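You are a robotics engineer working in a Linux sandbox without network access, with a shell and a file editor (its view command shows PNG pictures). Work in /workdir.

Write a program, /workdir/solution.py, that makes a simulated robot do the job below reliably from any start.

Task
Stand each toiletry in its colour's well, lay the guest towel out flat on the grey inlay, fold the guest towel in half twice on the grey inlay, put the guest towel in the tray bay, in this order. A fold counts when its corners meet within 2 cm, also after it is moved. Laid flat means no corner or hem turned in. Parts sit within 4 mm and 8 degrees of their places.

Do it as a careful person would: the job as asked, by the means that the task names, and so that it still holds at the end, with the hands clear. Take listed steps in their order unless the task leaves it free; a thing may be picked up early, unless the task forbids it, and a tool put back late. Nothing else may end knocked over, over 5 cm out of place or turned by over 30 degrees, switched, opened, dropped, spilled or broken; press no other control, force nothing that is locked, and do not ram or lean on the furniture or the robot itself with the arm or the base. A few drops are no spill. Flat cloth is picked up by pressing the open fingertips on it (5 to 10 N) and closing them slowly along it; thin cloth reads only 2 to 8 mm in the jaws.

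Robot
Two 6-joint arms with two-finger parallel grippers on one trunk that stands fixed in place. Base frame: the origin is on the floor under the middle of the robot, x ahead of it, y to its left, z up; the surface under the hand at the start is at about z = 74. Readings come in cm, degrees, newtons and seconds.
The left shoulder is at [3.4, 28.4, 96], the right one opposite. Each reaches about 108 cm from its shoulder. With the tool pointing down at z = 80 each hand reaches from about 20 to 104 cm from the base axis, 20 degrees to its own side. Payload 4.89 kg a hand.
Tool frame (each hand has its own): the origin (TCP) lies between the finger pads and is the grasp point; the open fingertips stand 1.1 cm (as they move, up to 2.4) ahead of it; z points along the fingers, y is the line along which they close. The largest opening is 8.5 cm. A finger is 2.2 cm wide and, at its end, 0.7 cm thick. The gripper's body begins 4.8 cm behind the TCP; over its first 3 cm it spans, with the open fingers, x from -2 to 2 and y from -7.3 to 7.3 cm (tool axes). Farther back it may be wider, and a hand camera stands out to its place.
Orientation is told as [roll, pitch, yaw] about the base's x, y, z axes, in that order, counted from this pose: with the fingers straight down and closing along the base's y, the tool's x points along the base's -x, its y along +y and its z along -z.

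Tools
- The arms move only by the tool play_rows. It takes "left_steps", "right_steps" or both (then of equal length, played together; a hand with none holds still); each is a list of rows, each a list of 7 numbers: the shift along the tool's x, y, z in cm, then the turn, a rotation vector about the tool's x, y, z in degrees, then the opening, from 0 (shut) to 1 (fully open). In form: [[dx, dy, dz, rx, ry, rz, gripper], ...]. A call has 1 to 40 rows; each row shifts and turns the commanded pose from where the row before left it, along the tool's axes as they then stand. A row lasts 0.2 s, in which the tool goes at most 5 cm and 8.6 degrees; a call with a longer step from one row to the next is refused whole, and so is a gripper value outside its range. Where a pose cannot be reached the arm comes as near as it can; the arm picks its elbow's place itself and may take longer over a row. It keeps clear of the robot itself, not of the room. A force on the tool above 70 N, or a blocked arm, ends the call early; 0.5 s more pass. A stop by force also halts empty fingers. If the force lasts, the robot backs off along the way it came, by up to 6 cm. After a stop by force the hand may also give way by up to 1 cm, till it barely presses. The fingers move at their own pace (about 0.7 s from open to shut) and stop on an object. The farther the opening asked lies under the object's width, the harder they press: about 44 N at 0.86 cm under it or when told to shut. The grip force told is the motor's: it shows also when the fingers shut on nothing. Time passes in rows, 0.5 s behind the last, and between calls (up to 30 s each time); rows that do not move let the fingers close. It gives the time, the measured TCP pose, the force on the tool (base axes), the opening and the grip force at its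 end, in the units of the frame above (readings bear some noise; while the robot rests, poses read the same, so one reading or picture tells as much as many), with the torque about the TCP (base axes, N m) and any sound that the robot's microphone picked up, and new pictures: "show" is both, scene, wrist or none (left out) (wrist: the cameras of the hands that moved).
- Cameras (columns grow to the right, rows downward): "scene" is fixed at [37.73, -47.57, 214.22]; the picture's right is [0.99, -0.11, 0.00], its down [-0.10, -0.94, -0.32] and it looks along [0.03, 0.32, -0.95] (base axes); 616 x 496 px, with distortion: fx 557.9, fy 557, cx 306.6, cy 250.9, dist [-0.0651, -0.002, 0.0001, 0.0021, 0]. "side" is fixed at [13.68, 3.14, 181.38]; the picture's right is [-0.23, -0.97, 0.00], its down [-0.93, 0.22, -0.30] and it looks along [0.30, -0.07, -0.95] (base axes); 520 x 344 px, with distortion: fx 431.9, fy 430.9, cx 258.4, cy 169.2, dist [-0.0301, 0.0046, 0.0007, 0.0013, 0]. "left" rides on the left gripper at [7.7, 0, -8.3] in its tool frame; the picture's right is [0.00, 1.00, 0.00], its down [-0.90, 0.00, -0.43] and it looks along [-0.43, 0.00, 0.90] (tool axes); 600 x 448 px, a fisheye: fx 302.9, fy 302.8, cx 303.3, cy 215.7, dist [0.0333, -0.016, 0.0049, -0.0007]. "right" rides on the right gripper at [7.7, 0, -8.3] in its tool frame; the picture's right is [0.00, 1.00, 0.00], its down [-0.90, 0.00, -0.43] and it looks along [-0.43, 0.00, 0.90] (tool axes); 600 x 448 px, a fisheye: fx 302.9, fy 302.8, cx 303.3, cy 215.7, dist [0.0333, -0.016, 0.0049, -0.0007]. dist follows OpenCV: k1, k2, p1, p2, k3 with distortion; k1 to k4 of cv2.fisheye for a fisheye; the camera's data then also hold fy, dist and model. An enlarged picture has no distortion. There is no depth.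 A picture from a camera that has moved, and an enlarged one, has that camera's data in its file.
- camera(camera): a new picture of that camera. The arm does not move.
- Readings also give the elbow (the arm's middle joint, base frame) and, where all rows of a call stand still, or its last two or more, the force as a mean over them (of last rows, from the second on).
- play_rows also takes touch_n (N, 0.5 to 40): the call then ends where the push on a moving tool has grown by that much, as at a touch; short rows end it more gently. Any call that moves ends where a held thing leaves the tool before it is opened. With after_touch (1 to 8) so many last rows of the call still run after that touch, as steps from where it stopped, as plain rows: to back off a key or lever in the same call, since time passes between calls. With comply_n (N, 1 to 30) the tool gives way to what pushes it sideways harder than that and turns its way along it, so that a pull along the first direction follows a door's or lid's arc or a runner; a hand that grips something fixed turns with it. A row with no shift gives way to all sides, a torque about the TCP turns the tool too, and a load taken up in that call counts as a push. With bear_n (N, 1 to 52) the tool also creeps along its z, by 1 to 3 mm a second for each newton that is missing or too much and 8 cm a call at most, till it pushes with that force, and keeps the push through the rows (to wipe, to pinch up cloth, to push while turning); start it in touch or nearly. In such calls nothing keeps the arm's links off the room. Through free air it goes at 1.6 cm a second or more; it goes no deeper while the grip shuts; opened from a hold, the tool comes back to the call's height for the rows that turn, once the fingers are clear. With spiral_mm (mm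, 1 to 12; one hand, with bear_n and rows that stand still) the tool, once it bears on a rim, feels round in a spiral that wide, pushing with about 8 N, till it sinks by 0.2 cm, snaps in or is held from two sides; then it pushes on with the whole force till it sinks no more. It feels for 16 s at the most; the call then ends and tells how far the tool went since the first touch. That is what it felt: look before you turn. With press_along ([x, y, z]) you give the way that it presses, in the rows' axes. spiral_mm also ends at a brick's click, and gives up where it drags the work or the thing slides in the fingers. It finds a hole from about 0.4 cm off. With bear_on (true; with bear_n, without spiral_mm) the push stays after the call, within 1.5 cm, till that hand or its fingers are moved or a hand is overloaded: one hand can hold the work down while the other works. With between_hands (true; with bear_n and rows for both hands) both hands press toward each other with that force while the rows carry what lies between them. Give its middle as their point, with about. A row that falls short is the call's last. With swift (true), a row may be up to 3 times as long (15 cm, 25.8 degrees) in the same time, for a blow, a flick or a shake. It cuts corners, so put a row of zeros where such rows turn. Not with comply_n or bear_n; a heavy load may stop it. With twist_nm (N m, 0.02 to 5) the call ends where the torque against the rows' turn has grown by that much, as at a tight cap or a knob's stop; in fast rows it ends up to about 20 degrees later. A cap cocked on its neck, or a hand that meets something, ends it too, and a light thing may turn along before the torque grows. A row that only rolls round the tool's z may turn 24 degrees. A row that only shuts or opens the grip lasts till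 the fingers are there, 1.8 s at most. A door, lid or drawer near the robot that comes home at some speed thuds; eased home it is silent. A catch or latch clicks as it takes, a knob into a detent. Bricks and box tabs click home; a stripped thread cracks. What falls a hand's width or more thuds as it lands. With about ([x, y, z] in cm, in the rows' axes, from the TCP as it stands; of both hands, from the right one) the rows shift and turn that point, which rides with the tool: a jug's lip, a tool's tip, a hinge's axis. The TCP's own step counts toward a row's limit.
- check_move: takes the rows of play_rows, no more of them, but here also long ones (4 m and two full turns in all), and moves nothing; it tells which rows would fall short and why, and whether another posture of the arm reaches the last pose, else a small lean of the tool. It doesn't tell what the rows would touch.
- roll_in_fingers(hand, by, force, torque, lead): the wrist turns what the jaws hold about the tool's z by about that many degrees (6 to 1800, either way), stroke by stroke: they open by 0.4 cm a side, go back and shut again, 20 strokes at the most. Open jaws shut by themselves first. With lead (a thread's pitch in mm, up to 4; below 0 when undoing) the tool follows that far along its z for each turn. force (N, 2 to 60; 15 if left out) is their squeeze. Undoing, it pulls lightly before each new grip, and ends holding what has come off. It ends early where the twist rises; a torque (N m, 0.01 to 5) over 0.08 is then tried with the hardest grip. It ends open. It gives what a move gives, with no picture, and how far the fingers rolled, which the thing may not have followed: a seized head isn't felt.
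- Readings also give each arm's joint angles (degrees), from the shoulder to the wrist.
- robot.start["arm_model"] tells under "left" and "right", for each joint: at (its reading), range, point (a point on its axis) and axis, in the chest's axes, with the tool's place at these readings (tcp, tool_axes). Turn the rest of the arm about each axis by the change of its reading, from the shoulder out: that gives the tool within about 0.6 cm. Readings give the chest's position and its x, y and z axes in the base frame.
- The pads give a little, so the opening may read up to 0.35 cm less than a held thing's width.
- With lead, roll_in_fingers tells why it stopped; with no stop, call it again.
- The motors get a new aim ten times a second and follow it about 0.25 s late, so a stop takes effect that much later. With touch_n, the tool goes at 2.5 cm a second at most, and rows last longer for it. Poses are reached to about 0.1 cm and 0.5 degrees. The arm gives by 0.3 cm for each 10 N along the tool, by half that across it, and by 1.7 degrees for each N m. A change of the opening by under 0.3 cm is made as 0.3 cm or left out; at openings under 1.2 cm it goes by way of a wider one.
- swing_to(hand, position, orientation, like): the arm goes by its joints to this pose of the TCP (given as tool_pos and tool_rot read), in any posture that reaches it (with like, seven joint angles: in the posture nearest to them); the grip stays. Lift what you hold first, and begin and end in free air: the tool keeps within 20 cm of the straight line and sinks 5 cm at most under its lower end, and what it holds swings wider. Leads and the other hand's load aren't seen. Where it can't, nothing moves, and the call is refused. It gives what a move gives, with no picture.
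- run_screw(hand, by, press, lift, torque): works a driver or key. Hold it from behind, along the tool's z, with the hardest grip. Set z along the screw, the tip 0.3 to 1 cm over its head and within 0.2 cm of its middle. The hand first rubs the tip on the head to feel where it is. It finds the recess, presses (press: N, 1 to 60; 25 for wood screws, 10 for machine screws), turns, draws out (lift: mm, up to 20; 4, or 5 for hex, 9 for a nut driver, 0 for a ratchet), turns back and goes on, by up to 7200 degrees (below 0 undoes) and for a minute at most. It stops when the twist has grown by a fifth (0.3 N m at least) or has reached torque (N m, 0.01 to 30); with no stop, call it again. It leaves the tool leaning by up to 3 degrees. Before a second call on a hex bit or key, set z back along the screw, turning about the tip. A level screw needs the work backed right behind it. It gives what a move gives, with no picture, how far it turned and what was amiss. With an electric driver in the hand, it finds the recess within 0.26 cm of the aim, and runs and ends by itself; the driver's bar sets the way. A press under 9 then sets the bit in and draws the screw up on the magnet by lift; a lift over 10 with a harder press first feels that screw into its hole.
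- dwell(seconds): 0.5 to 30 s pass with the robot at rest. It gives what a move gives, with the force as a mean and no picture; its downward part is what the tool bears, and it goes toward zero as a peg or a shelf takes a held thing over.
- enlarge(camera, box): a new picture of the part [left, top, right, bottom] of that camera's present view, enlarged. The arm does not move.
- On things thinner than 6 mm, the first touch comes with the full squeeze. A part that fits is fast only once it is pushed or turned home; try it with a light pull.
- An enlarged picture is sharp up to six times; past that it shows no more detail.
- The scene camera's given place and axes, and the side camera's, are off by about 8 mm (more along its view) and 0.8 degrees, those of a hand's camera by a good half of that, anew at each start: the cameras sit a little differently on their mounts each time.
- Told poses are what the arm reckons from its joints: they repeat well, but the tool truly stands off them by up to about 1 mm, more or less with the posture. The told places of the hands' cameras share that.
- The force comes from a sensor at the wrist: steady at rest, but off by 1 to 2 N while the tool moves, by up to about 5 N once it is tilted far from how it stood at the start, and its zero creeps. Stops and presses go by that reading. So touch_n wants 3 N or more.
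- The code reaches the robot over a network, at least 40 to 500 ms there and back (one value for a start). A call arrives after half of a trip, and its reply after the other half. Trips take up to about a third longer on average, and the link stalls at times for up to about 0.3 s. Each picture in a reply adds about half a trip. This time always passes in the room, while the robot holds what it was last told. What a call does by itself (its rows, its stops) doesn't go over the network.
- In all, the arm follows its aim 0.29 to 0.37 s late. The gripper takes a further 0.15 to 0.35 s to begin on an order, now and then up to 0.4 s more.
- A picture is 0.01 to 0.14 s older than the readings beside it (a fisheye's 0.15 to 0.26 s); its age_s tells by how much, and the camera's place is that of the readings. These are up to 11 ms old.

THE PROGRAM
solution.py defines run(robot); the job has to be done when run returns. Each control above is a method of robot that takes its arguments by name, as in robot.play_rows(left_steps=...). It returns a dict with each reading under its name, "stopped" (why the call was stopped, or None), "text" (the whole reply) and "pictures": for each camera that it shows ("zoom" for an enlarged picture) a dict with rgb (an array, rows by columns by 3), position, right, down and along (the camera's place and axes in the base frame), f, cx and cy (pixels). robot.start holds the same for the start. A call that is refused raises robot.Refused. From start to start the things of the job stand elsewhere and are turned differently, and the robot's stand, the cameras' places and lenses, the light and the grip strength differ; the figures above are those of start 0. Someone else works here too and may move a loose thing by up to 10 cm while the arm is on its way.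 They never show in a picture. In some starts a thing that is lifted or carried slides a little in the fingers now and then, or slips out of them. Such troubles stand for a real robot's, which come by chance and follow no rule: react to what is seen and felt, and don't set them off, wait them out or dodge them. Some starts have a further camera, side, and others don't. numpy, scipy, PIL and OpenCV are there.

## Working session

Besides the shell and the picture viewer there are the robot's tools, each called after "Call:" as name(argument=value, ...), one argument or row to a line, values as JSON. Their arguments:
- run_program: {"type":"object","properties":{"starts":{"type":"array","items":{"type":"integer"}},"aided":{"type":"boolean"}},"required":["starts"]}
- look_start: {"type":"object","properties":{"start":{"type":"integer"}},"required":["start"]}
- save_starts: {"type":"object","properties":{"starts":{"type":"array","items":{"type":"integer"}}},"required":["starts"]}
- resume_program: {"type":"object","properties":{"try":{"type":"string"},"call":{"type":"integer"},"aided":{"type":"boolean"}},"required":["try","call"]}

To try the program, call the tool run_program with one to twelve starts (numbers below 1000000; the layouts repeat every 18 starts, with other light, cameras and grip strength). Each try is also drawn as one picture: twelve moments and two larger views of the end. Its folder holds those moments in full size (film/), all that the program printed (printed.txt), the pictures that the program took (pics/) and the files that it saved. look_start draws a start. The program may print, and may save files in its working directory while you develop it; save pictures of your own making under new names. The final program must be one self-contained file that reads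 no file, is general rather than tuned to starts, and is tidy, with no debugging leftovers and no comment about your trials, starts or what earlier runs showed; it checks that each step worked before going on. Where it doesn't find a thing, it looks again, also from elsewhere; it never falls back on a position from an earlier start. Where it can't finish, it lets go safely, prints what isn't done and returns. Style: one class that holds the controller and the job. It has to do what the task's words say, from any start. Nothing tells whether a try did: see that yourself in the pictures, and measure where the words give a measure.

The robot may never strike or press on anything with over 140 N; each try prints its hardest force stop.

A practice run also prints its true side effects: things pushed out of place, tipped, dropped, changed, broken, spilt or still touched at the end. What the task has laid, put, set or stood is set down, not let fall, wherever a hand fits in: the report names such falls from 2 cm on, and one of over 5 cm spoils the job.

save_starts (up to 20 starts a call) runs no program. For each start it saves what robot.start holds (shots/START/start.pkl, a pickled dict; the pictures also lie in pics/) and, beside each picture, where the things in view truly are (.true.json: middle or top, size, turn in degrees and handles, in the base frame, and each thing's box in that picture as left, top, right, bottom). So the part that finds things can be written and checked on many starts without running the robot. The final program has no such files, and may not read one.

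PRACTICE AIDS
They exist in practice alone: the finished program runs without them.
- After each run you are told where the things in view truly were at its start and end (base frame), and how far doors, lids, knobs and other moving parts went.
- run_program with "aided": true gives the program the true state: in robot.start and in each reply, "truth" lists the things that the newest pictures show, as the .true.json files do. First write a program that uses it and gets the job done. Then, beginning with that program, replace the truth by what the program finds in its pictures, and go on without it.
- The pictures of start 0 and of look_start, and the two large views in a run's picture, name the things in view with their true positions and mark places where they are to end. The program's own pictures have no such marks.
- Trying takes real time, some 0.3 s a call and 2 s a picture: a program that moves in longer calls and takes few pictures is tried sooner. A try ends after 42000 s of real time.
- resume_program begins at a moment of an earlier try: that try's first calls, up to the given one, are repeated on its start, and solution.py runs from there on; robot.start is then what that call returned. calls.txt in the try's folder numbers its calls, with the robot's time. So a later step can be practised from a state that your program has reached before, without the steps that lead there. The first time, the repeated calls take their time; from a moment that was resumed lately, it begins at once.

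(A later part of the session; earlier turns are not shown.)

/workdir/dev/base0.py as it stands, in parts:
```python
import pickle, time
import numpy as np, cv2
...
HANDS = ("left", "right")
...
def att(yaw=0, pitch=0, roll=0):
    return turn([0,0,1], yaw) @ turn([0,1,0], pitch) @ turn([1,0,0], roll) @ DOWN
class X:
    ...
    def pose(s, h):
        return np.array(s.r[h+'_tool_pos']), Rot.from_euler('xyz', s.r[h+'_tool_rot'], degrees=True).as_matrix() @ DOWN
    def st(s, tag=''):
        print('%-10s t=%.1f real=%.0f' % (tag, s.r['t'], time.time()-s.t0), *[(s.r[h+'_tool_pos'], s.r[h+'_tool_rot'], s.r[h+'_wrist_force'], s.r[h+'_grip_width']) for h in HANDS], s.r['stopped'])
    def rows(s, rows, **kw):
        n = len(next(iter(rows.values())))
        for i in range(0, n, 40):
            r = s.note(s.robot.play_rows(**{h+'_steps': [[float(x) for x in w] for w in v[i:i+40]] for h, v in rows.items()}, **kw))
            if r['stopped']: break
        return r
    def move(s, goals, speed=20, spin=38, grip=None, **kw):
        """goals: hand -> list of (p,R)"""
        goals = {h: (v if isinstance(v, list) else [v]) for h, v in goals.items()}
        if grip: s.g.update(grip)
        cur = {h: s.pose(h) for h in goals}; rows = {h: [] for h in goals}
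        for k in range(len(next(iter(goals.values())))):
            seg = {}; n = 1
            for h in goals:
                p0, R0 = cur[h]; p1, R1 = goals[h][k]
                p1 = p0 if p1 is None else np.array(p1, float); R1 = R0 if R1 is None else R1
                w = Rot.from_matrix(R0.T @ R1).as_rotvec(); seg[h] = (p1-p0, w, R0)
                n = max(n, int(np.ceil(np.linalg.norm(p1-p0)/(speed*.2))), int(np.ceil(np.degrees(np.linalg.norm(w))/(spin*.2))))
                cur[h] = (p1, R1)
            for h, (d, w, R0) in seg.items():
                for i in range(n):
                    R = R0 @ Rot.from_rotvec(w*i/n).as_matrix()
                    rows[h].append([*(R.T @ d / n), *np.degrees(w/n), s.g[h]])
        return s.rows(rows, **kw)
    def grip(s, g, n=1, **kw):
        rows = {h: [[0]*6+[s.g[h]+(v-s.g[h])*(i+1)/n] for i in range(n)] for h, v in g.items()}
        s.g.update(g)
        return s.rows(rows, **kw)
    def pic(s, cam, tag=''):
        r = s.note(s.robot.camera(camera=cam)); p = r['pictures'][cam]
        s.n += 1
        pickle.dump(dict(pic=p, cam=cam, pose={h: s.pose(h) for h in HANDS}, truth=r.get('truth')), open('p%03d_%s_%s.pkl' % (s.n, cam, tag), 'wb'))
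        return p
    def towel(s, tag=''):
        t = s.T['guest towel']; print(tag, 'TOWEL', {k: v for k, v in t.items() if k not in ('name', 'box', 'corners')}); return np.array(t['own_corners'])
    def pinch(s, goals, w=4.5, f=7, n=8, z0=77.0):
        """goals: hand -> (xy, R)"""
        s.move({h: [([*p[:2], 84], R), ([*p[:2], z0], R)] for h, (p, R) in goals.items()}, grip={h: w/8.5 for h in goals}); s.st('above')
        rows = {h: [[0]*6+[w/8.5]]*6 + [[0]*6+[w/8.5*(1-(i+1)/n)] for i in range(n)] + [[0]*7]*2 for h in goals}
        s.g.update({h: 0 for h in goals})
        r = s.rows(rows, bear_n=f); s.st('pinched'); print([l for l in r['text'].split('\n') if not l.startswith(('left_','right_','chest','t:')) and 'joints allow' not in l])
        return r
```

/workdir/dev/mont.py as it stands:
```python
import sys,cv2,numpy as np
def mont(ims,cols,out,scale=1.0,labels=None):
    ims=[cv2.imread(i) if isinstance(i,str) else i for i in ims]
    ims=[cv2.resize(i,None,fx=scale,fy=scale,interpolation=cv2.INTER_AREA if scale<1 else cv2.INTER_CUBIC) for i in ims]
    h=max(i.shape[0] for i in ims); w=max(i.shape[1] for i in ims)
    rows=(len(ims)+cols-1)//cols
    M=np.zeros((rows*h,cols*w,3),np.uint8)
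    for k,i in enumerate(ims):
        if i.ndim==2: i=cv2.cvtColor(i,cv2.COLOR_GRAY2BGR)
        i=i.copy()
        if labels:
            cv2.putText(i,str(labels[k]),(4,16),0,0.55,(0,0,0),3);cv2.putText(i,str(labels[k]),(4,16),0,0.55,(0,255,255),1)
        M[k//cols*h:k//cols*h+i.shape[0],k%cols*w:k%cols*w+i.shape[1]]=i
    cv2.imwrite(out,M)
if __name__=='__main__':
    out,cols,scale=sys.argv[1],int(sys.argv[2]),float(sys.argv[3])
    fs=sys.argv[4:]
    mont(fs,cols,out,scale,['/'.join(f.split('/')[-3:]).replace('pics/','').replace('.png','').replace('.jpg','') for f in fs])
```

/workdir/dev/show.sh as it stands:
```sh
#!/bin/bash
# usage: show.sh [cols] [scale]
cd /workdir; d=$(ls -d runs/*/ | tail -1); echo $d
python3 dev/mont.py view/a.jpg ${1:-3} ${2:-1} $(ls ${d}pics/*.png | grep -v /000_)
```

Call:
resume_program(
  try="004_start7",
  call=27,
  aided=true,
)

```text
start 7: the program ran to its end; ended at 71 s after 30 calls; force stops 0; side effects: none; picture: runs/005_start7/film.png
truly, at the start (base frame, cm): bath oil flask middle [58.3, 28.8, 78.7], turned 75.0 degrees; mouthwash flask middle [70.1, 34.3, 78.4], turned 103.0 degrees; hand cream flask middle [37.8, 25.7, 75.3], turned 96.0 degrees; bath salts jar middle [70.5, 25.0, 77.7], turned -80.0 degrees; sun lotion flask middle [61.1, 23.5, 78.5], turned -70.0 degrees; lip balm pot middle [45.0, 35.0, 75.5], turned -174.0 degrees; guest towel middle [61.9, 4.5, 76.3], its own corners [[57.8, 4.7, 74.3], [69.3, -4.7, 74.3], [73.8, 8.1, 74.3], [46.2, 7.2, 74.3]], 26% lying open; grey inlay top [56.0, -1.0, 74.0], turned -90.0 degrees; tray bay top [55.0, -38.1, 74.6], turned -90.0 degrees; work board middle [56.1, 28.0, 74.4], turned -84.0 degrees; bath tray middle [55.0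, -41.5, 75.1], turned -90.0 degrees; blue shorts middle [104.7, 33.4, 78.1], its own corners (two of the hem, then the upper outer ends) [[98.9, 35.4, 74.2], [100.0, 24.0, 74.1], [110.4, 23.4, 74.2], [112.5, 36.2, 75.8]], the middle of its top edge [106.1, 27.3, 74.1], 15% lying open
truly, at the end (base frame, cm): bath oil flask middle [58.3, 28.8, 78.7], turned 75.0 degrees; mouthwash flask middle [70.1, 34.3, 78.4], turned 103.0 degrees; hand cream flask middle [37.8, 25.7, 75.3], turned 96.0 degrees; bath salts jar middle [70.5, 25.0, 77.7], turned -80.0 degrees; sun lotion flask middle [61.1, 23.5, 78.5], turned -70.0 degrees; lip balm pot middle [45.0, 35.0, 75.5], turned -174.0 degrees; guest towel middle [57.4, -22.7, 76.2], its own corners [[56.1, -14.7, 74.3], [61.7, -25.2, 76.9], [36.9, -28.0, 76.4], [74.9, -21.2, 75.0]], 28% lying open; grey inlay top [56.0, -1.0, 74.0], turned -90.0 degrees; tray bay top [55.0, -38.1, 74.6], turned -90.0 degrees; work board middle [56.1, 28.0, 74.4], turned -84.0 degrees; bath tray middle [55.0, -41.5, 75.1], turned -90.0 degrees; letter box door of flat 8 middle [39.2, -64.6, 100.7], turned to 0.0 degrees (shut 0.0, open 88.0); letter flap of flat 8 middle [39.2, -64.6, 104.0], turned to -0.0 degrees (shut 0.0, open 80.0); letter box lock of flat 8 middle [29.2, -66.0, 99.0], turned to 0.0 degrees (shut 0.0, open 90.0)
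truly, parts that move: letter box door of flat 8 turns from 0 (shut) to 88 (open) degrees: 0 at the start, 0 to 0 on the way, 0 at the end; letter box door of flat 7 turns from 0 (shut) to 88 (open) degrees: 0 at the start, 0 to 0 on the way, 0 at the end; letter flap of flat 8 turns from 0 (shut) to 80 (open) degrees: -0 at the start, -0 to -0 on the way, -0 at the end; letter flap of flat 7 turns from 0 (shut) to 80 (open) degrees: -0 at the start, -0 to -0 on the way, -0 at the end; letter box door of flat 6 turns from 0 (shut) to 88 (open) degrees: 0 at the start, 0 to 0 on the way, 0 at the end; letter box door of flat 5 turns from 0 (shut) to 88 (open) degrees: 0 at the start, 0 to 0 on the way, 0 at the end; letter box lock of flat 8 turns from 0 (shut) to 90 (open) degrees: 0 at the start, 0 to 0 on the way, 0 at the end
open': 0.59}
169.67547667934534
above      t=46.0 real=29 ([43.95, 22.52, 79.08], [-0.1, 0.3, -89.8], [0.0, -0.6, 0.8], 0.43) ([62.03, -10.33, 77.0], [-0.3, -0.1, 164.5], [-0.6, 0.1, -0.2], 4.55) None
pinched    t=51.7 real=52 ([44.0, 22.43, 79.08], [0.1, 0.1, -89.8], [1.8, -3.1, 0.7], 0.43) ([62.06, -10.24, 76.72], [-0.7, 0.0, 164.7], [-1.0, 3.2, 6.7], 0.49) None
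[]
           t=56.4 real=74 ([69.96, 17.02, 107.92], [-0.2, 0.0, -60.2], [-0.3, -2.1, 0.3], 0.43) ([70.13, -18.97, 108.04], [0.1, 0.4, 60.2], [-0.7, 2.5, -0.5], 0.49) None
 TOWEL {'centre': [70.4, -2.8, 95.5], 'top_z': 107.5, 'own_corners': [[71.8, 18.8, 82.7], [71.6, -22.9, 83.9], [67.2, -23.8, 105.2], [69.4, 18.3, 104.0]], 'lies_open': 0.15}
42         t=58.0 real=81 ([70.06, 20.07, 107.96], [0.0, 0.1, -60.1], [0.0, 0.3, 0.8], 0.0) ([69.97, -21.99, 108.02], [-0.1, 0.5, 60.0], [0.0, 0.7, -0.3], 0.49) stopped in row 4 (left hand): the held thing left the tool; the commanded pose is now the measured one
44         t=59.1 real=84 ([70.0, 20.97, 107.95], [0.0, 0.1, -60.1], [0.0, -0.1, 0.3], 0.0) ([70.02, -23.02, 107.97], [-0.1, 0.4, 60.0], [-0.3, 0.1, -0.9], 0.49) None
45         t=60.0 real=87 ([69.99, 21.49, 108.08], [0.0, 0.1, -60.1], [0.3, 0.0, -0.2], 0.0) ([69.97, -23.51, 108.05], [-0.1, 0.4, 60.0], [-0.2, 0.7, -0.5], 0.49) None
46         t=60.9 real=90 ([69.99, 22.01, 108.0], [0.0, 0.1, -60.1], [0.0, 0.3, 0.3], 0.0) ([70.05, -23.99, 108.0], [-0.1, 0.4, 60.1], [0.0, 0.0, 0.0], 0.49) None
47         t=61.8 real=92 ([70.01, 22.56, 107.98], [0.0, 0.1, -60.1], [0.2, 0.3, 0.1], 0.0) ([69.94, -24.52, 108.0], [-0.1, 0.4, 60.1], [-0.6, 0.7, -0.3], 0.49) None
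48         t=62.6 real=95 ([70.01, 22.99, 107.99], [0.0, 0.1, -60.1], [0.0, 0.0, -0.5], 0.0) ([70.06, -24.98, 107.99], [-0.1, 0.4, 60.0], [-0.2, 0.3, -0.4], 0.49) None
 TOWEL {'centre': [71.8, -22.6, 86.8], 'top_z': 107.4, 'own_corners': [[64.2, -15.2, 74.3], [74.1, -26.0, 82.7], [68.5, -30.0, 104.7], [82.7, -17.4, 74.3]], 'lies_open': 0.16}
           t=66.8 real=110 ([40.89, 21.71, 77.54], [0.1, -0.1, -44.8], [-0.3, 0.5, 0.0], 0.0) ([40.92, -23.82, 77.57], [-0.3, 0.1, 45.1], [0.8, 0.8, 0.9], 0.43) None
 TOWEL {'centre': [57.2, -22.6, 76.3], 'top_z': 80.5, 'own_corners': [[56.1, -14.7, 74.3], [61.5, -25.2, 76.9], [38.8, -28.9, 76.1], [74.8, -21.3, 75.3]], 'lies_open': 0.27}
 TOWEL {'centre': [57.4, -22.7, 76.2], 'top_z': 80.4, 'own_corners': [[56.1, -14.7, 74.3], [61.7, -25.2, 76.9], [36.9, -28.0, 76.4], [74.9, -21.2, 75.0]], 'lies_open': 0.28}
```

```bash
cd /workdir; dev/show.sh 5 0.62
```

```text
runs/005_start7/
```

View /workdir/view/a.jpg

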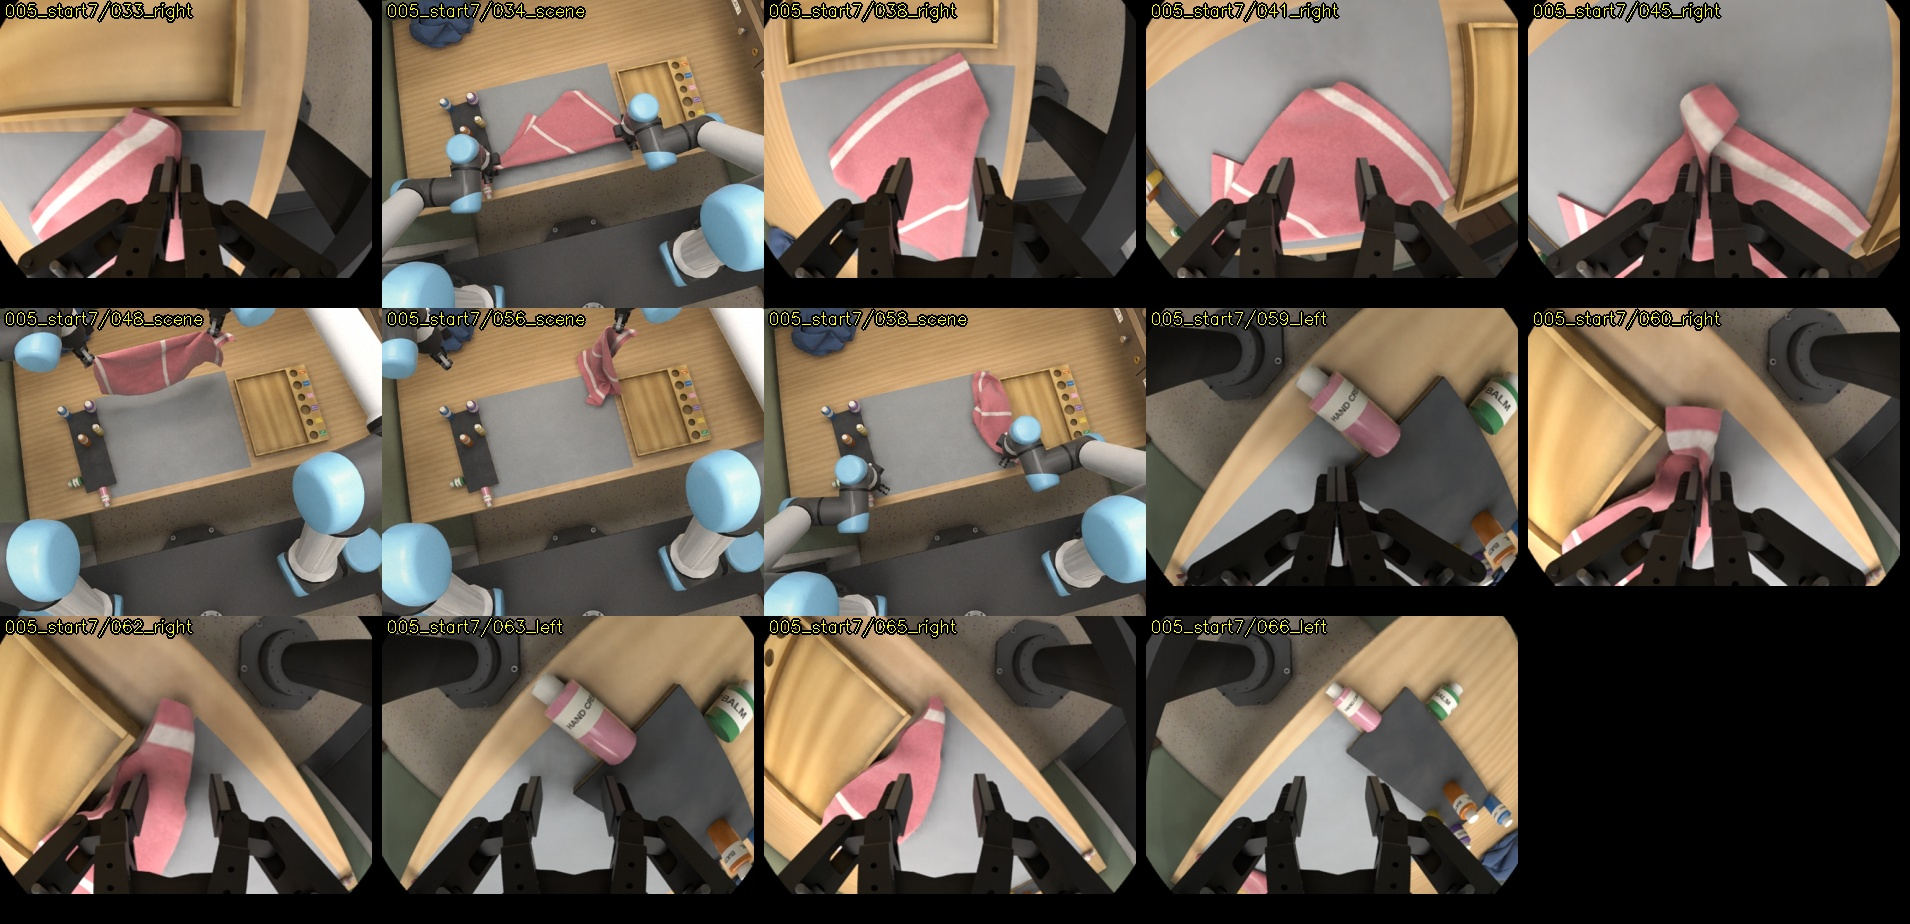

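```bash
cd /workdir/dev; cat >> base0.py <<'E'
    def tension(s):
        r = s.rows({h: [[0]*6+[s.g[h]]]*2 for h in HANDS})
        d = s.pose('left')[0]-s.pose('right')[0]; d /= np.linalg.norm(d)
        return (np.array(r['right_wrist_force'])-r['left_wrist_force']) @ d / 2
def unit(v): v = np.array(v, float); return v/np.linalg.norm(v)
def ang(d): return np.degrees(np.arctan2(d[1], d[0]))
E
cat > e5.py <<'E'
def run(robot):
    x = X(robot)
    C = x.towel(); ix, iy = x.T['grey inlay']['top'][:2]
    c = C[3]; d = unit((np.array(x.T['guest towel']['centre'])-c)[:2])
    p = c[:2] + 2.5*d
    x.move({'left': ([*p, 90], att(ang(d))), 'right': ([52,iy-22,95], att(90,-10))})
    x.pinch({'left': (p, att(ang(d)))}, n=4)
    x.move({'left': [([*p, 84], None), ([ix-6,iy-7,128], att(-60,-25))]}, speed=20); x.st()
    x.move({'left': [([ix-6,iy+9,119], att(-75,-10)), ([ix-6,iy+26,104], att(-90,0))]}, speed=15); x.st(); x.pic('right'); C = x.towel()
    c = C[1]; d = unit((np.array(x.T['guest towel']['centre'])-c)[:2])
    p = c[:2] + 2.5*d
    x.move({'right': ([*p, 84], att(ang(d)))}); x.pic('right')
    x.pinch({'right': (p, att(ang(d)))}, n=4)
    def both(px, w, z, yaw): return {'right': ([px,iy-w/2,z], att(yaw)), 'left': ([px,iy+w/2,z], att(-yaw))}
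    def seq(*L): return {h: [l[h] for l in L] for h in HANDS}
    x.move({'right': ([*p, 84], None)})
    x.move(both(ix+18, 46, 106, 90)); x.pic('scene'); x.towel()
    x.move(seq(both(ix+3, 46, 98, 90), both(ix-15, 45, 80, 90)), speed=15); x.pic('scene'); C = x.towel()
    x.move({'right': ([ix-15,iy-20,78.5], None)})
    x.grip({'right': 0.5}, 2); 
    x.move({'right': ([ix-13,iy-20,88], None)}); x.pic('right'); C = x.towel()
    c = C[2]; d = unit(unit((C[3]-c)[:2])+unit((C[1]-c)[:2]))
    p = c[:2] + 2.5*d
    yaw = ang(-d)
    x.move({'right': ([*p, 86], att(yaw))}); x.pic('right')
    x.pinch({'right': (p, att(yaw))}, n=4)
    x.move({'right': ([p[0]-2, p[1]+2, 84], None)})
    def far(px, w, z): return {'right': ([px,iy-w/2,z], att(-45)), 'left': ([px,iy+w/2,z], att(-135))}
    x.move(far(ix-20, 34, 108)); t0 = x.tension()
    for w in (38,40,41,42,43,44,45):
        x.move(far(ix-20, w, 108), speed=5); t = x.tension()-t0; print(w, t)
        if t > 1.2: break
    x.pic('scene'); x.towel(); w -= 1
    x.move(seq(far(ix-8, w, 101), far(ix+13, w, 77.3)), speed=15); x.st(); x.pic('scene'); x.pic('left'); x.pic('right'); x.towel()
    x.grip({'right': 0.5, 'left': .5}, 3)
    x.move({h: (x.pose(h)[0]+[0,0,14], None) for h in HANDS}); x.pic('right'); x.pic('left'); x.towel(); x.st()
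E
cat base0.py e5.py > ../solution.py
```

```text
(no output)
```

Call:
run_program(
  starts=[16,2],
  aided=true,
)

```text
start 16: the program ran to its end; ended at 81 s after 39 calls; force stops 0; side effects: none; picture: runs/006_start16/film.png
truly, at the start (base frame, cm): bath oil flask middle [57.5, 35.6, 78.7], turned -165.0 degrees; mouthwash flask middle [52.6, 28.6, 78.4], turned 116.0 degrees; hand cream flask middle [41.0, 26.2, 78.3], turned 13.0 degrees; bath salts jar middle [66.3, 36.1, 77.7], turned -14.0 degrees; sun lotion flask middle [50.6, 34.5, 78.5], turned -21.0 degrees; lip balm pot middle [42.7, 40.2, 75.5], turned 3.0 degrees; guest towel middle [62.9, 2.2, 76.4], its own corners [[58.9, 2.3, 74.3], [71.0, -5.9, 74.3], [74.4, 7.1, 74.3], [47.3, 3.6, 74.3]], 26% lying open; grey inlay top [56.0, -1.0, 74.0], turned -90.0 degrees; tray bay top [55.0, -38.1, 74.6], turned -90.0 degrees; work board middle [55.1, 30.5, 74.4], turned -89.0 degrees; bath tray middle [55.0, -41.5, 75.1], turned -90.0 degrees
truly, at the end (base frame, cm): bath oil flask middle [57.5, 35.6, 78.7], turned -165.0 degrees; mouthwash flask middle [52.6, 28.6, 78.4], turned 116.0 degrees; hand cream flask middle [41.0, 26.2, 78.3], turned 13.0 degrees; bath salts jar middle [66.3, 36.1, 77.7], turned -14.0 degrees; sun lotion flask middle [50.6, 34.5, 78.5], turned -21.0 degrees; lip balm pot middle [42.7, 40.2, 75.5], turned 3.0 degrees; guest towel middle [56.2, -0.9, 74.5], its own corners [[48.9, 20.7, 74.3], [43.0, -23.0, 74.3], [70.9, -22.3, 75.5], [71.2, 20.7, 74.3]], 87% lying open; grey inlay top [56.0, -1.0, 74.0], turned -90.0 degrees; tray bay top [55.0, -38.1, 74.6], turned -90.0 degrees; work board middle [55.1, 30.5, 74.4], turned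 -89.0 degrees; bath tray middle [55.0, -41.5, 75.1], turned -90.0 degrees; blue shorts middle [104.7, 33.4, 78.1], its own corners (two of the hem, then the upper outer ends) [[98.9, 35.4, 74.2], [100.0, 24.0, 74.1], [110.4, 23.4, 74.2], [112.5, 36.2, 75.8]], the middle of its top edge [106.1, 27.3, 74.1], 15% lying open; letter box door of flat 7 middle [66.2, -64.6, 100.7], turned to 0.0 degrees (shut 0.0, open 88.0)
truly, parts that move: letter box door of flat 6 turns from 0 (shut) to 88 (open) degrees: 0 at the start, 0 to 0 on the way, 0 at the end; letter box door of flat 7 turns from 0 (shut) to 88 (open) degrees: 0 at the start, 0 to 0 on the way, 0 at the end
.0, -22.98, 95.02], [-0.1, -10.1, 90.1], [0.4, 0.6, 0.3], 8.53) None
           t=17.7 real=54 ([50.13, 24.98, 103.97], [0.2, -0.2, -90.0], [0.0, 0.0, 0.2], 0.35) ([52.0, -22.98, 95.02], [-0.1, -10.1, 90.1], [0.2, 0.7, 0.2], 8.53) None
 TOWEL {'centre': [52.3, 16.0, 81.6], 'top_z': 102.9, 'own_corners': [[49.3, 20.4, 79.0], [57.7, -2.5, 74.5], [44.0, 6.3, 74.3], [49.2, 27.2, 101.1]], 'lies_open': 0.26}
above      t=22.5 real=74 ([50.12, 24.97, 103.96], [0.2, -0.1, -90.0], [0.1, -0.4, 0.0], 0.35) ([57.04, -0.07, 77.04], [-0.3, -0.2, 106.6], [-0.1, 0.4, 1.6], 4.51) None
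pinched    t=31.5 real=128 ([50.11, 24.97, 103.97], [0.2, -0.1, -90.0], [0.1, -0.4, 0.4], 0.35) ([57.17, -0.03, 76.98], [-0.4, -0.1, 106.5], [2.1, 0.2, 7.0], 0.32) None
[]
 TOWEL {'centre': [73.2, -2.4, 96.3], 'top_z': 104.9, 'own_corners': [[72.5, 6.0, 84.1], [76.8, -27.9, 99.1], [70.4, -10.2, 77.8], [73.0, 24.1, 103.0]], 'lies_open': 0.19}
 TOWEL {'centre': [46.1, -2.2, 75.0], 'top_z': 79.1, 'own_corners': [[57.5, 6.2, 74.4], [44.7, -26.9, 77.1], [65.3, -10.0, 74.4], [40.0, 23.8, 77.2]], 'lies_open': 0.58}
 TOWEL {'centre': [45.9, -2.1, 74.8], 'top_z': 79.1, 'own_corners': [[57.5, 6.2, 74.4], [42.0, -27.7, 75.9], [65.3, -10.0, 74.4], [40.0, 23.8, 77.2]], 'lies_open': 0.61}
above      t=52.3 real=197 ([40.93, 21.54, 80.15], [-0.2, 0.0, -89.8], [0.2, 0.0, 0.2], 0.35) ([62.78, -9.73, 77.01], [-0.4, 0.0, -8.1], [-0.2, 0.1, 0.3], 4.59) None
pinched    t=57.5 real=215 ([40.93, 21.52, 80.15], [-0.2, 0.0, -89.9], [0.7, -0.6, -0.1], 0.35) ([62.87, -9.72, 76.67], [0.0, 0.1, -8.1], [-0.1, 1.0, 6.3], 0.43) None
[]
38 0.600522366075187
40 6.649951447474166
 TOWEL {'centre': [33.8, -1.1, 94.0], 'top_z': 107.0, 'own_corners': [[39.9, 19.7, 82.4], [32.8, -22.9, 80.4], [37.8, -22.5, 107.0], [37.0, 21.0, 105.0]], 'lies_open': 0.18}
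           t=74.1 real=292 ([68.92, 18.76, 77.24], [-0.2, -0.1, -135.0], [-1.1, -4.4, 0.8], 0.41) ([68.91, -20.6, 77.29], [-0.2, 0.0, -44.8], [0.1, 4.5, -0.3], 0.43) None
 TOWEL {'centre': [56.2, -0.9, 74.6], 'top_z': 76.6, 'own_corners': [[49.0, 20.7, 74.3], [43.2, -23.1, 74.3], [70.7, -22.2, 76.2], [69.9, 21.0, 74.3]], 'lies_open': 0.82}
 TOWEL {'centre': [56.2, -0.9, 74.5], 'top_z': 76.6, 'own_corners': [[48.9, 20.7, 74.3], [43.0, -23.0, 74.3], [70.9, -22.3, 75.5], [71.2, 20.7, 74.3]], 'lies_open': 0.87}
           t=80.0 real=312 ([68.85, 18.78, 91.23], [-0.2, -0.1, -134.9], [-0.1, -0.5, -0.2], 4.29) ([68.92, -20.71, 91.29], [-0.1, -0.1, -44.8], [-0.4, -0.1, -0.4], 4.24) None

start 2: the program ran to its end; ended at 75 s after 37 calls; force stops 0; side effects: none; picture: runs/006_start2/film.png
truly, at the start (base frame, cm): bath oil flask middle [56.0, 27.8, 78.7], turned -174.0 degrees; mouthwash flask middle [67.4, 32.8, 78.4], turned -118.0 degrees; hand cream flask middle [39.6, 27.2, 78.3], turned -12.0 degrees; bath salts jar middle [56.2, 39.4, 75.8], turned 8.0 degrees; sun lotion flask middle [50.9, 25.7, 78.5], turned 34.0 degrees; lip balm pot middle [51.3, 33.1, 77.3], turned 25.0 degrees; guest towel middle [54.6, 2.7, 76.2], its own corners [[50.7, 2.4, 74.3], [63.6, -4.8, 74.3], [65.9, 8.3, 74.3], [38.7, 3.6, 74.3]], 26% lying open; grey inlay top [56.0, -1.0, 74.0], turned -90.0 degrees; tray bay top [55.0, -38.1, 74.6], turned -90.0 degrees; work board middle [53.8, 28.8, 74.4], turned -86.0 degrees; bath tray middle [55.0, -41.5, 75.1], turned -90.0 degrees; letter box door of flat 7 middle [66.2, -64.6, 100.7], turned to 0.0 degrees (shut 0.0, open 88.0)
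truly, at the end (base frame, cm): bath oil flask middle [56.0, 27.8, 78.7], turned -174.0 degrees; mouthwash flask middle [67.4, 32.8, 78.4], turned -118.0 degrees; hand cream flask middle [39.6, 27.2, 78.3], turned -12.0 degrees; bath salts jar middle [56.2, 39.4, 75.8], turned 8.0 degrees; sun lotion flask middle [50.9, 25.7, 78.5], turned 34.0 degrees; lip balm pot middle [51.3, 33.1, 77.3], turned 25.0 degrees; guest towel middle [64.0, 11.6, 75.5], its own corners [[54.4, 13.1, 75.4], [67.0, -8.6, 74.3], [54.8, 8.0, 74.3], [70.7, 23.2, 74.3]], 33% lying open; grey inlay top [56.0, -1.0, 74.0], turned -90.0 degrees; tray bay top [55.0, -38.1, 74.6], turned -90.0 degrees; work board middle [53.8, 28.8, 74.4], turned -86.0 degrees; bath tray middle [55.0, -41.5, 75.1], turned -90.0 degrees; blue shorts middle [104.7, 33.4, 78.1], its own corners (two of the hem, then the upper outer ends) [[98.9, 35.4, 74.2], [100.0, 24.0, 74.1], [110.4, 23.4, 74.2], [112.5, 36.2, 75.8]], the middle of its top edge [106.1, 27.3, 74.1], 15% lying open; letter box door of flat 7 middle [66.2, -64.6, 100.7], turned to 0.0 degrees (shut 0.0, open 88.0)
truly, parts that move: letter box door of flat 7 turns from 0 (shut) to 88 (open) degrees: 0 at the start, 0 to 0 on the way, 0 at the end
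.6], [0.3, -0.7, 0.9], 0.36) ([52.0, -23.0, 95.0], [-0.2, -9.9, 90.2], [0.5, -0.4, -0.1], 8.53) None
           t=17.7 real=60 ([50.28, 24.87, 103.9], [0.3, -0.5, -90.3], [-0.3, -0.1, -0.1], 0.36) ([51.99, -23.0, 95.0], [-0.2, -9.9, 90.2], [0.1, -0.5, -0.4], 8.53) None
 TOWEL {'centre': [51.8, 14.9, 81.8], 'top_z': 102.8, 'own_corners': [[55.4, 26.3, 79.8], [56.4, -0.4, 75.2], [44.5, 6.8, 74.3], [50.0, 27.7, 100.7]], 'lies_open': 0.22}
above      t=22.4 real=81 ([50.29, 24.88, 103.9], [0.1, -0.3, -90.4], [-0.2, 0.0, -0.6], 0.36) ([55.73, 1.99, 77.02], [-0.1, 0.0, 106.6], [0.0, -0.4, 0.9], 4.52) None
pinched    t=31.6 real=134 ([50.28, 24.89, 103.9], [0.1, -0.3, -90.4], [0.0, -0.1, -0.5], 0.36) ([55.81, 2.09, 77.0], [-0.5, -0.1, 106.8], [1.2, 0.8, 7.0], 0.41) None
[]
 TOWEL {'centre': [73.5, -3.4, 97.9], 'top_z': 105.0, 'own_corners': [[71.7, 2.8, 87.6], [74.1, -24.9, 105.0], [64.3, -10.1, 82.0], [74.0, 24.7, 102.5]], 'lies_open': 0.22}
 TOWEL {'centre': [45.2, -3.4, 75.9], 'top_z': 80.2, 'own_corners': [[53.5, 2.7, 74.3], [41.1, -24.5, 79.1], [45.3, -9.7, 74.3], [41.0, 24.1, 76.6]], 'lies_open': 0.42}
 TOWEL {'centre': [44.8, -2.5, 75.0], 'top_z': 79.0, 'own_corners': [[53.3, 3.1, 74.3], [39.9, -24.8, 74.7], [45.3, -9.5, 74.3], [41.0, 24.2, 76.6]], 'lies_open': 0.48}
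above      t=51.0 real=203 ([40.95, 21.39, 80.07], [0.1, 0.2, -90.0], [0.0, -0.3, 0.3], 0.36) ([42.9, -9.19, 77.02], [0.2, -0.1, -6.1], [0.0, -0.5, 0.6], 4.52) None
pinched    t=55.8 real=219 ([40.94, 21.37, 80.07], [0.1, 0.1, -90.0], [0.0, -1.0, 0.1], 0.36) ([42.91, -9.11, 76.94], [0.6, -0.4, -5.9], [-1.2, 1.4, 7.6], 0.6) None
[]
38 22.647641600126576
 TOWEL {'centre': [36.4, -9.1, 101.8], 'top_z': 108.0, 'own_corners': [[39.9, -5.8, 97.7], [36.5, -18.9, 87.1], [37.9, -11.3, 85.6], [38.0, 19.1, 104.4]], 'lies_open': 0.19}
           t=68.3 real=284 ([68.87, 17.76, 77.55], [0.7, -0.6, -135.1], [-0.3, -47.6, 3.6], 0.41) ([68.87, -19.99, 77.54], [0.8, 0.9, -44.8], [-2.2, 47.7, 3.7], 0.52) None
 TOWEL {'centre': [66.0, -9.4, 75.1], 'top_z': 78.4, 'own_corners': [[60.6, -5.9, 74.3], [52.9, -23.7, 74.3], [54.1, -10.6, 74.3], [70.6, 19.8, 74.3]], 'lies_open': 0.33}
 TOWEL {'centre': [64.0, 11.6, 75.5], 'top_z': 79.6, 'own_corners': [[54.4, 13.1, 75.4], [67.0, -8.6, 74.3], [54.8, 8.0, 74.3], [70.7, 23.2, 74.3]], 'lies_open': 0.33}
           t=74.3 real=315 ([69.02, 19.45, 91.21], [-1.6, 1.5, -134.9], [0.0, 0.2, -0.5], 4.28) ([69.01, -21.59, 91.15], [-1.6, -1.6, -45.4], [0.2, -0.2, -0.2], 4.24) None
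```

```bash
cd /workdir; python3 dev/mont.py view/a.jpg 6 0.53 $(ls runs/00[67]*/pics/*.png | grep -v /000_)
```

```text
(no output)
```

View /workdir/view/a.jpg

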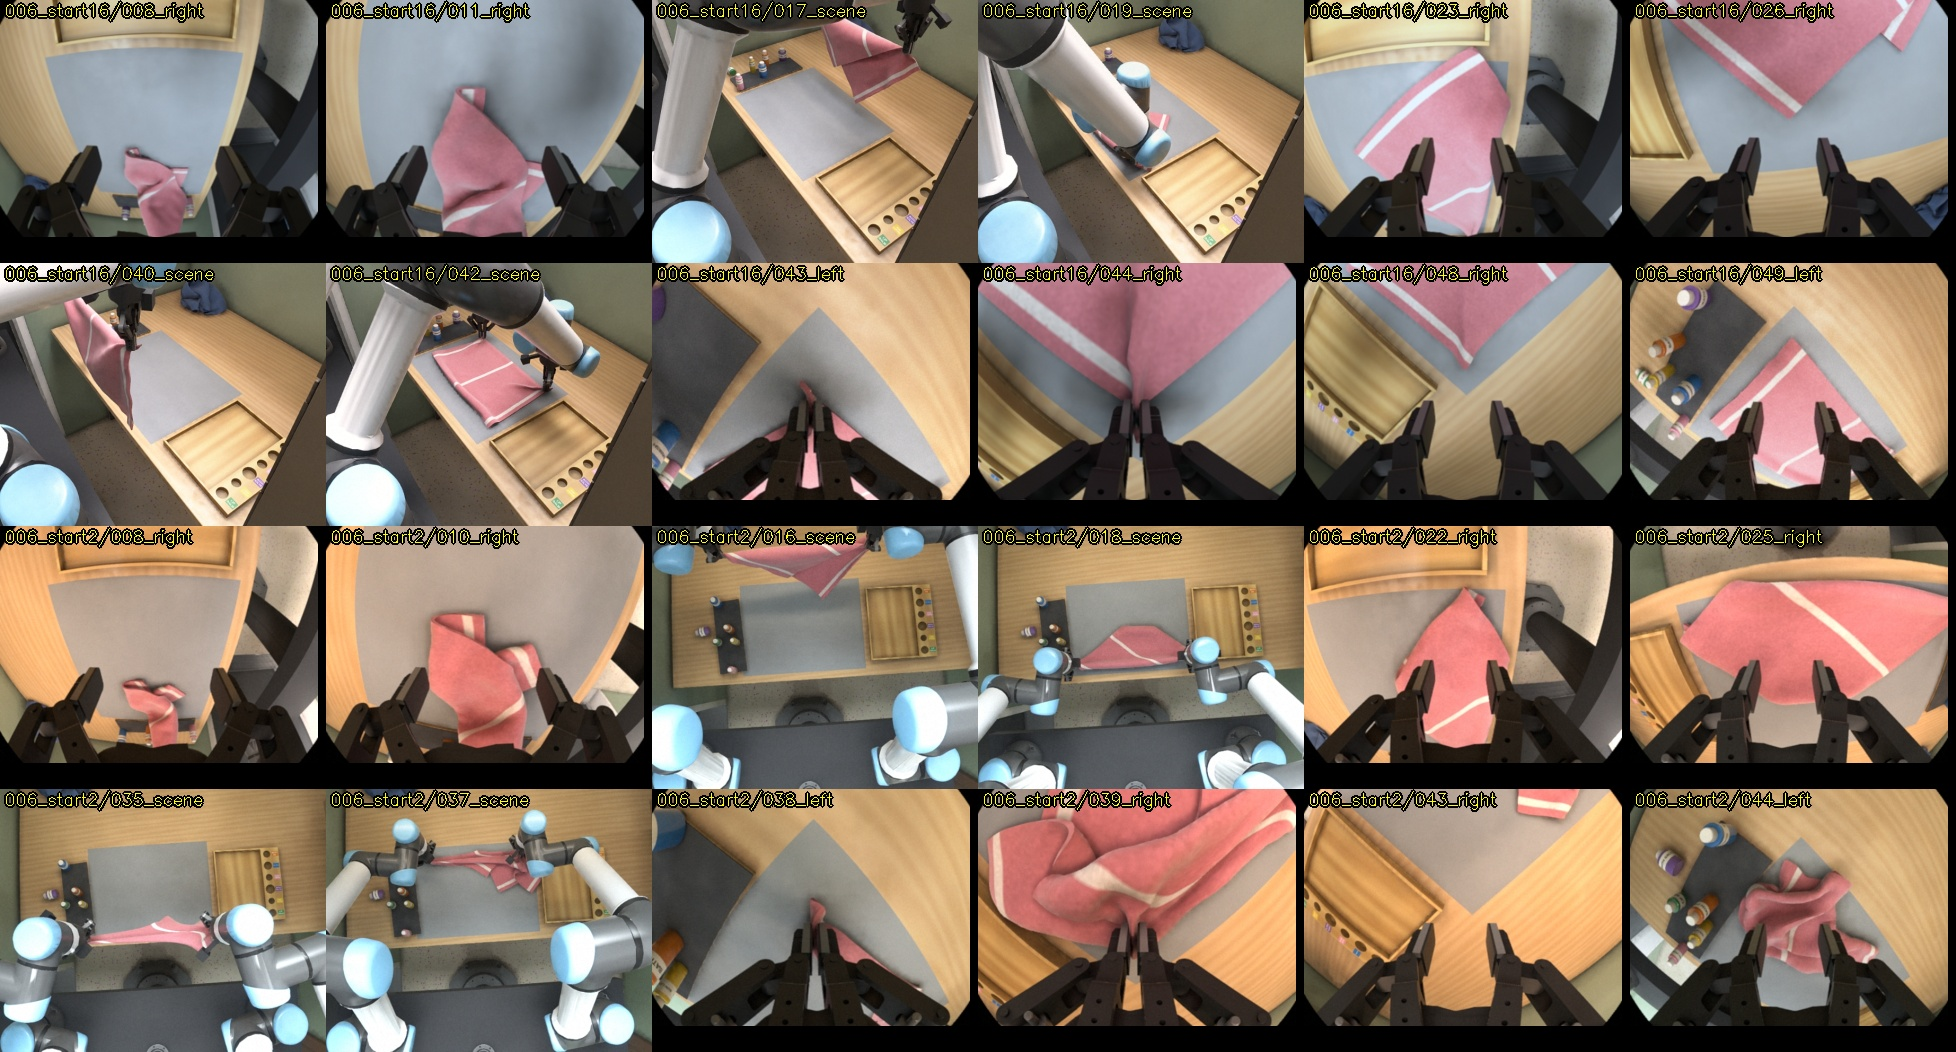

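```bash
cd /workdir/dev; python3 - <<'E'
s=open('base0.py').read()
a=s.index("    def move("); b=s.index("    def grip(")
s=s[:a]+'''    def move(s, goals, speed=20, spin=38, grip=None, smooth=1, **kw):
        goals = {h: (v if isinstance(v, list) else [v]) for h, v in goals.items()}
        if grip: s.g.update(grip)
        path = {h: [s.pose(h)] for h in goals}
        for k in range(len(next(iter(goals.values())))):
            seg = {}; n = 1
            for h in goals:
                p0, R0 = path[h][-1]; p1, R1 = goals[h][k]
                p1 = p0 if p1 is None else np.array(p1, float); R1 = R0 if R1 is None else R1
                w = Rot.from_matrix(R0.T @ R1).as_rotvec(); seg[h] = (p0, p1-p0, w, R0)
                n = max(n, int(np.ceil(np.linalg.norm(p1-p0)/(speed*.2))), int(np.ceil(np.degrees(np.linalg.norm(w))/(spin*.2))))
            for h, (p0, d, w, R0) in seg.items():
                path[h] += [(p0+d*i/n, R0 @ Rot.from_rotvec(w*i/n).as_matrix()) for i in range(1, n+1)]
        rows = {}
        for h, P in path.items():
            P = P[:1]*(smooth-1) + P + P[-1:]*(smooth-1)
            P = [(np.mean([p for p, _ in P[i:i+smooth]], 0), Rot.from_matrix([R for _, R in P[i:i+smooth]]).mean().as_matrix()) for i in range(len(P)-smooth+1)]
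            rows[h] = [[*(R.T @ (q-p)), *np.degrees(Rot.from_matrix(R.T @ S).as_rotvec()), s.g[h]] for (p, R), (q, S) in zip(P, P[1:])]
        return s.rows(rows, **kw)
'''+s[b:]
s=s.replace("; s.st('above')","").replace("""s.st('pinched'); print([l for l in r['text'].split('\\n') if not l.startswith(('left_','right_','chest','t:')) and 'joints allow' not in l])""","s.st('pinched')")
s=s.replace("import pickle, time","""import pickle, time, builtins
def print(*a):
    with open('log.txt', 'a') as f: builtins.print(*a, file=f)""")
open('base0.py','w').write(s)
E
cat > e6.py <<'E'
def run(robot):
    x = X(robot)
    C = x.towel(); ix, iy = x.T['grey inlay']['top'][:2]; ex = ix-22
    c = C[3]; d = unit((np.array(x.T['guest towel']['centre'])-c)[:2])
    p = c[:2] + 2.5*d
    x.move({'left': ([*p, 90], att(ang(d))), 'right': ([52,iy-18,92], att(90,-5))})
    x.pinch({'left': (p, att(ang(d)))}, n=4)
    x.move({'left': [([*p, 84], None), ([ix-6,iy-7,128], att(-60,-25))]}, speed=20, smooth=6); x.st()
    x.move({'left': [([ix-6,iy+9,119], att(-75,-10)), ([ix-6,iy+26,106], att(-90,0))]}, speed=15, smooth=6); x.st(); x.pic('right'); C = x.towel()
    c = C[1]; d = unit((np.array(x.T['guest towel']['centre'])-c)[:2])
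    p = c[:2] + 2.5*d
    x.pinch({'right': (p, att(ang(d)))}, n=4)
    def both(px, w, z, yaw): return {'right': ([px,iy-w/2,z], att(yaw)), 'left': ([px,iy+w/2,z], att(-yaw))}
    def seq(*L): return {h: [l[h] for l in L] for h in HANDS}
    x.move(seq(both(ix-10, 44, 106, 90), both(ex-5, 44, 106, 90), both(ex-5, 44, 88, 90)), smooth=5); x.st(); x.pic('scene'); x.towel()
    x.move(seq(both(ix+3, 44, 84, 90), both(ix+12, 44, 79, 90)), speed=15, smooth=3)
    x.grip({'right': 0.5}, 1); 
    x.move({'right': [([ix+12,iy-20,88], None), ([ix-6,iy-10,90], att(10,10))]}); x.pic('right'); C = x.towel()
    c = C[2]; d = unit(unit((C[3]-c)[:2])+unit((C[1]-c)[:2]))
    p = c[:2] + 2.5*d
    x.pinch({'right': (p, att(ang(d)))}, n=4)
    x.move(both(ix-8, 34, 111, 45), smooth=4); t0 = x.tension()
    for w in (37,38,39,40,41,42):
        x.move(both(ix-8, w, 111, 45), speed=5); t = x.tension()-t0; print(w, t)
        if t > 1.2: break
    x.pic('scene'); x.towel(); w -= 1
    x.move(seq(both(ex-5, w, 111, 45), both(ex-5, w, 92, 45)), smooth=5); x.st()
    x.move(seq(both(ix, w, 82, 45), both(ix+12.5, w, 77.3, 45)), speed=15, smooth=3); x.st()
    x.grip({'right': 0.5, 'left': .5}, 3)
    x.move({h: [(x.pose(h)[0]+[0,0,6], None), ([ix+2, iy+sg*16, 100], att(0, 20))] for h, sg in zip(HANDS, (1, -1))}, grip={'left': 1, 'right': 1}); x.pic('right'); x.pic('left'); x.towel(); x.st()
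E
cat base0.py e6.py > ../solution.py
cat > show.sh <<'E'
#!/bin/bash
# usage: show.sh [cols] [scale] [pattern]
cd /workdir; n=$(ls runs | tail -1 | cut -c1-3); ls -d runs/${n}_*
python3 dev/mont.py view/a.jpg ${1:-3} ${2:-1} $(ls runs/${n}_*/pics/*${3}*.png | grep -v /000_)
E
```

```text
(no output)
```

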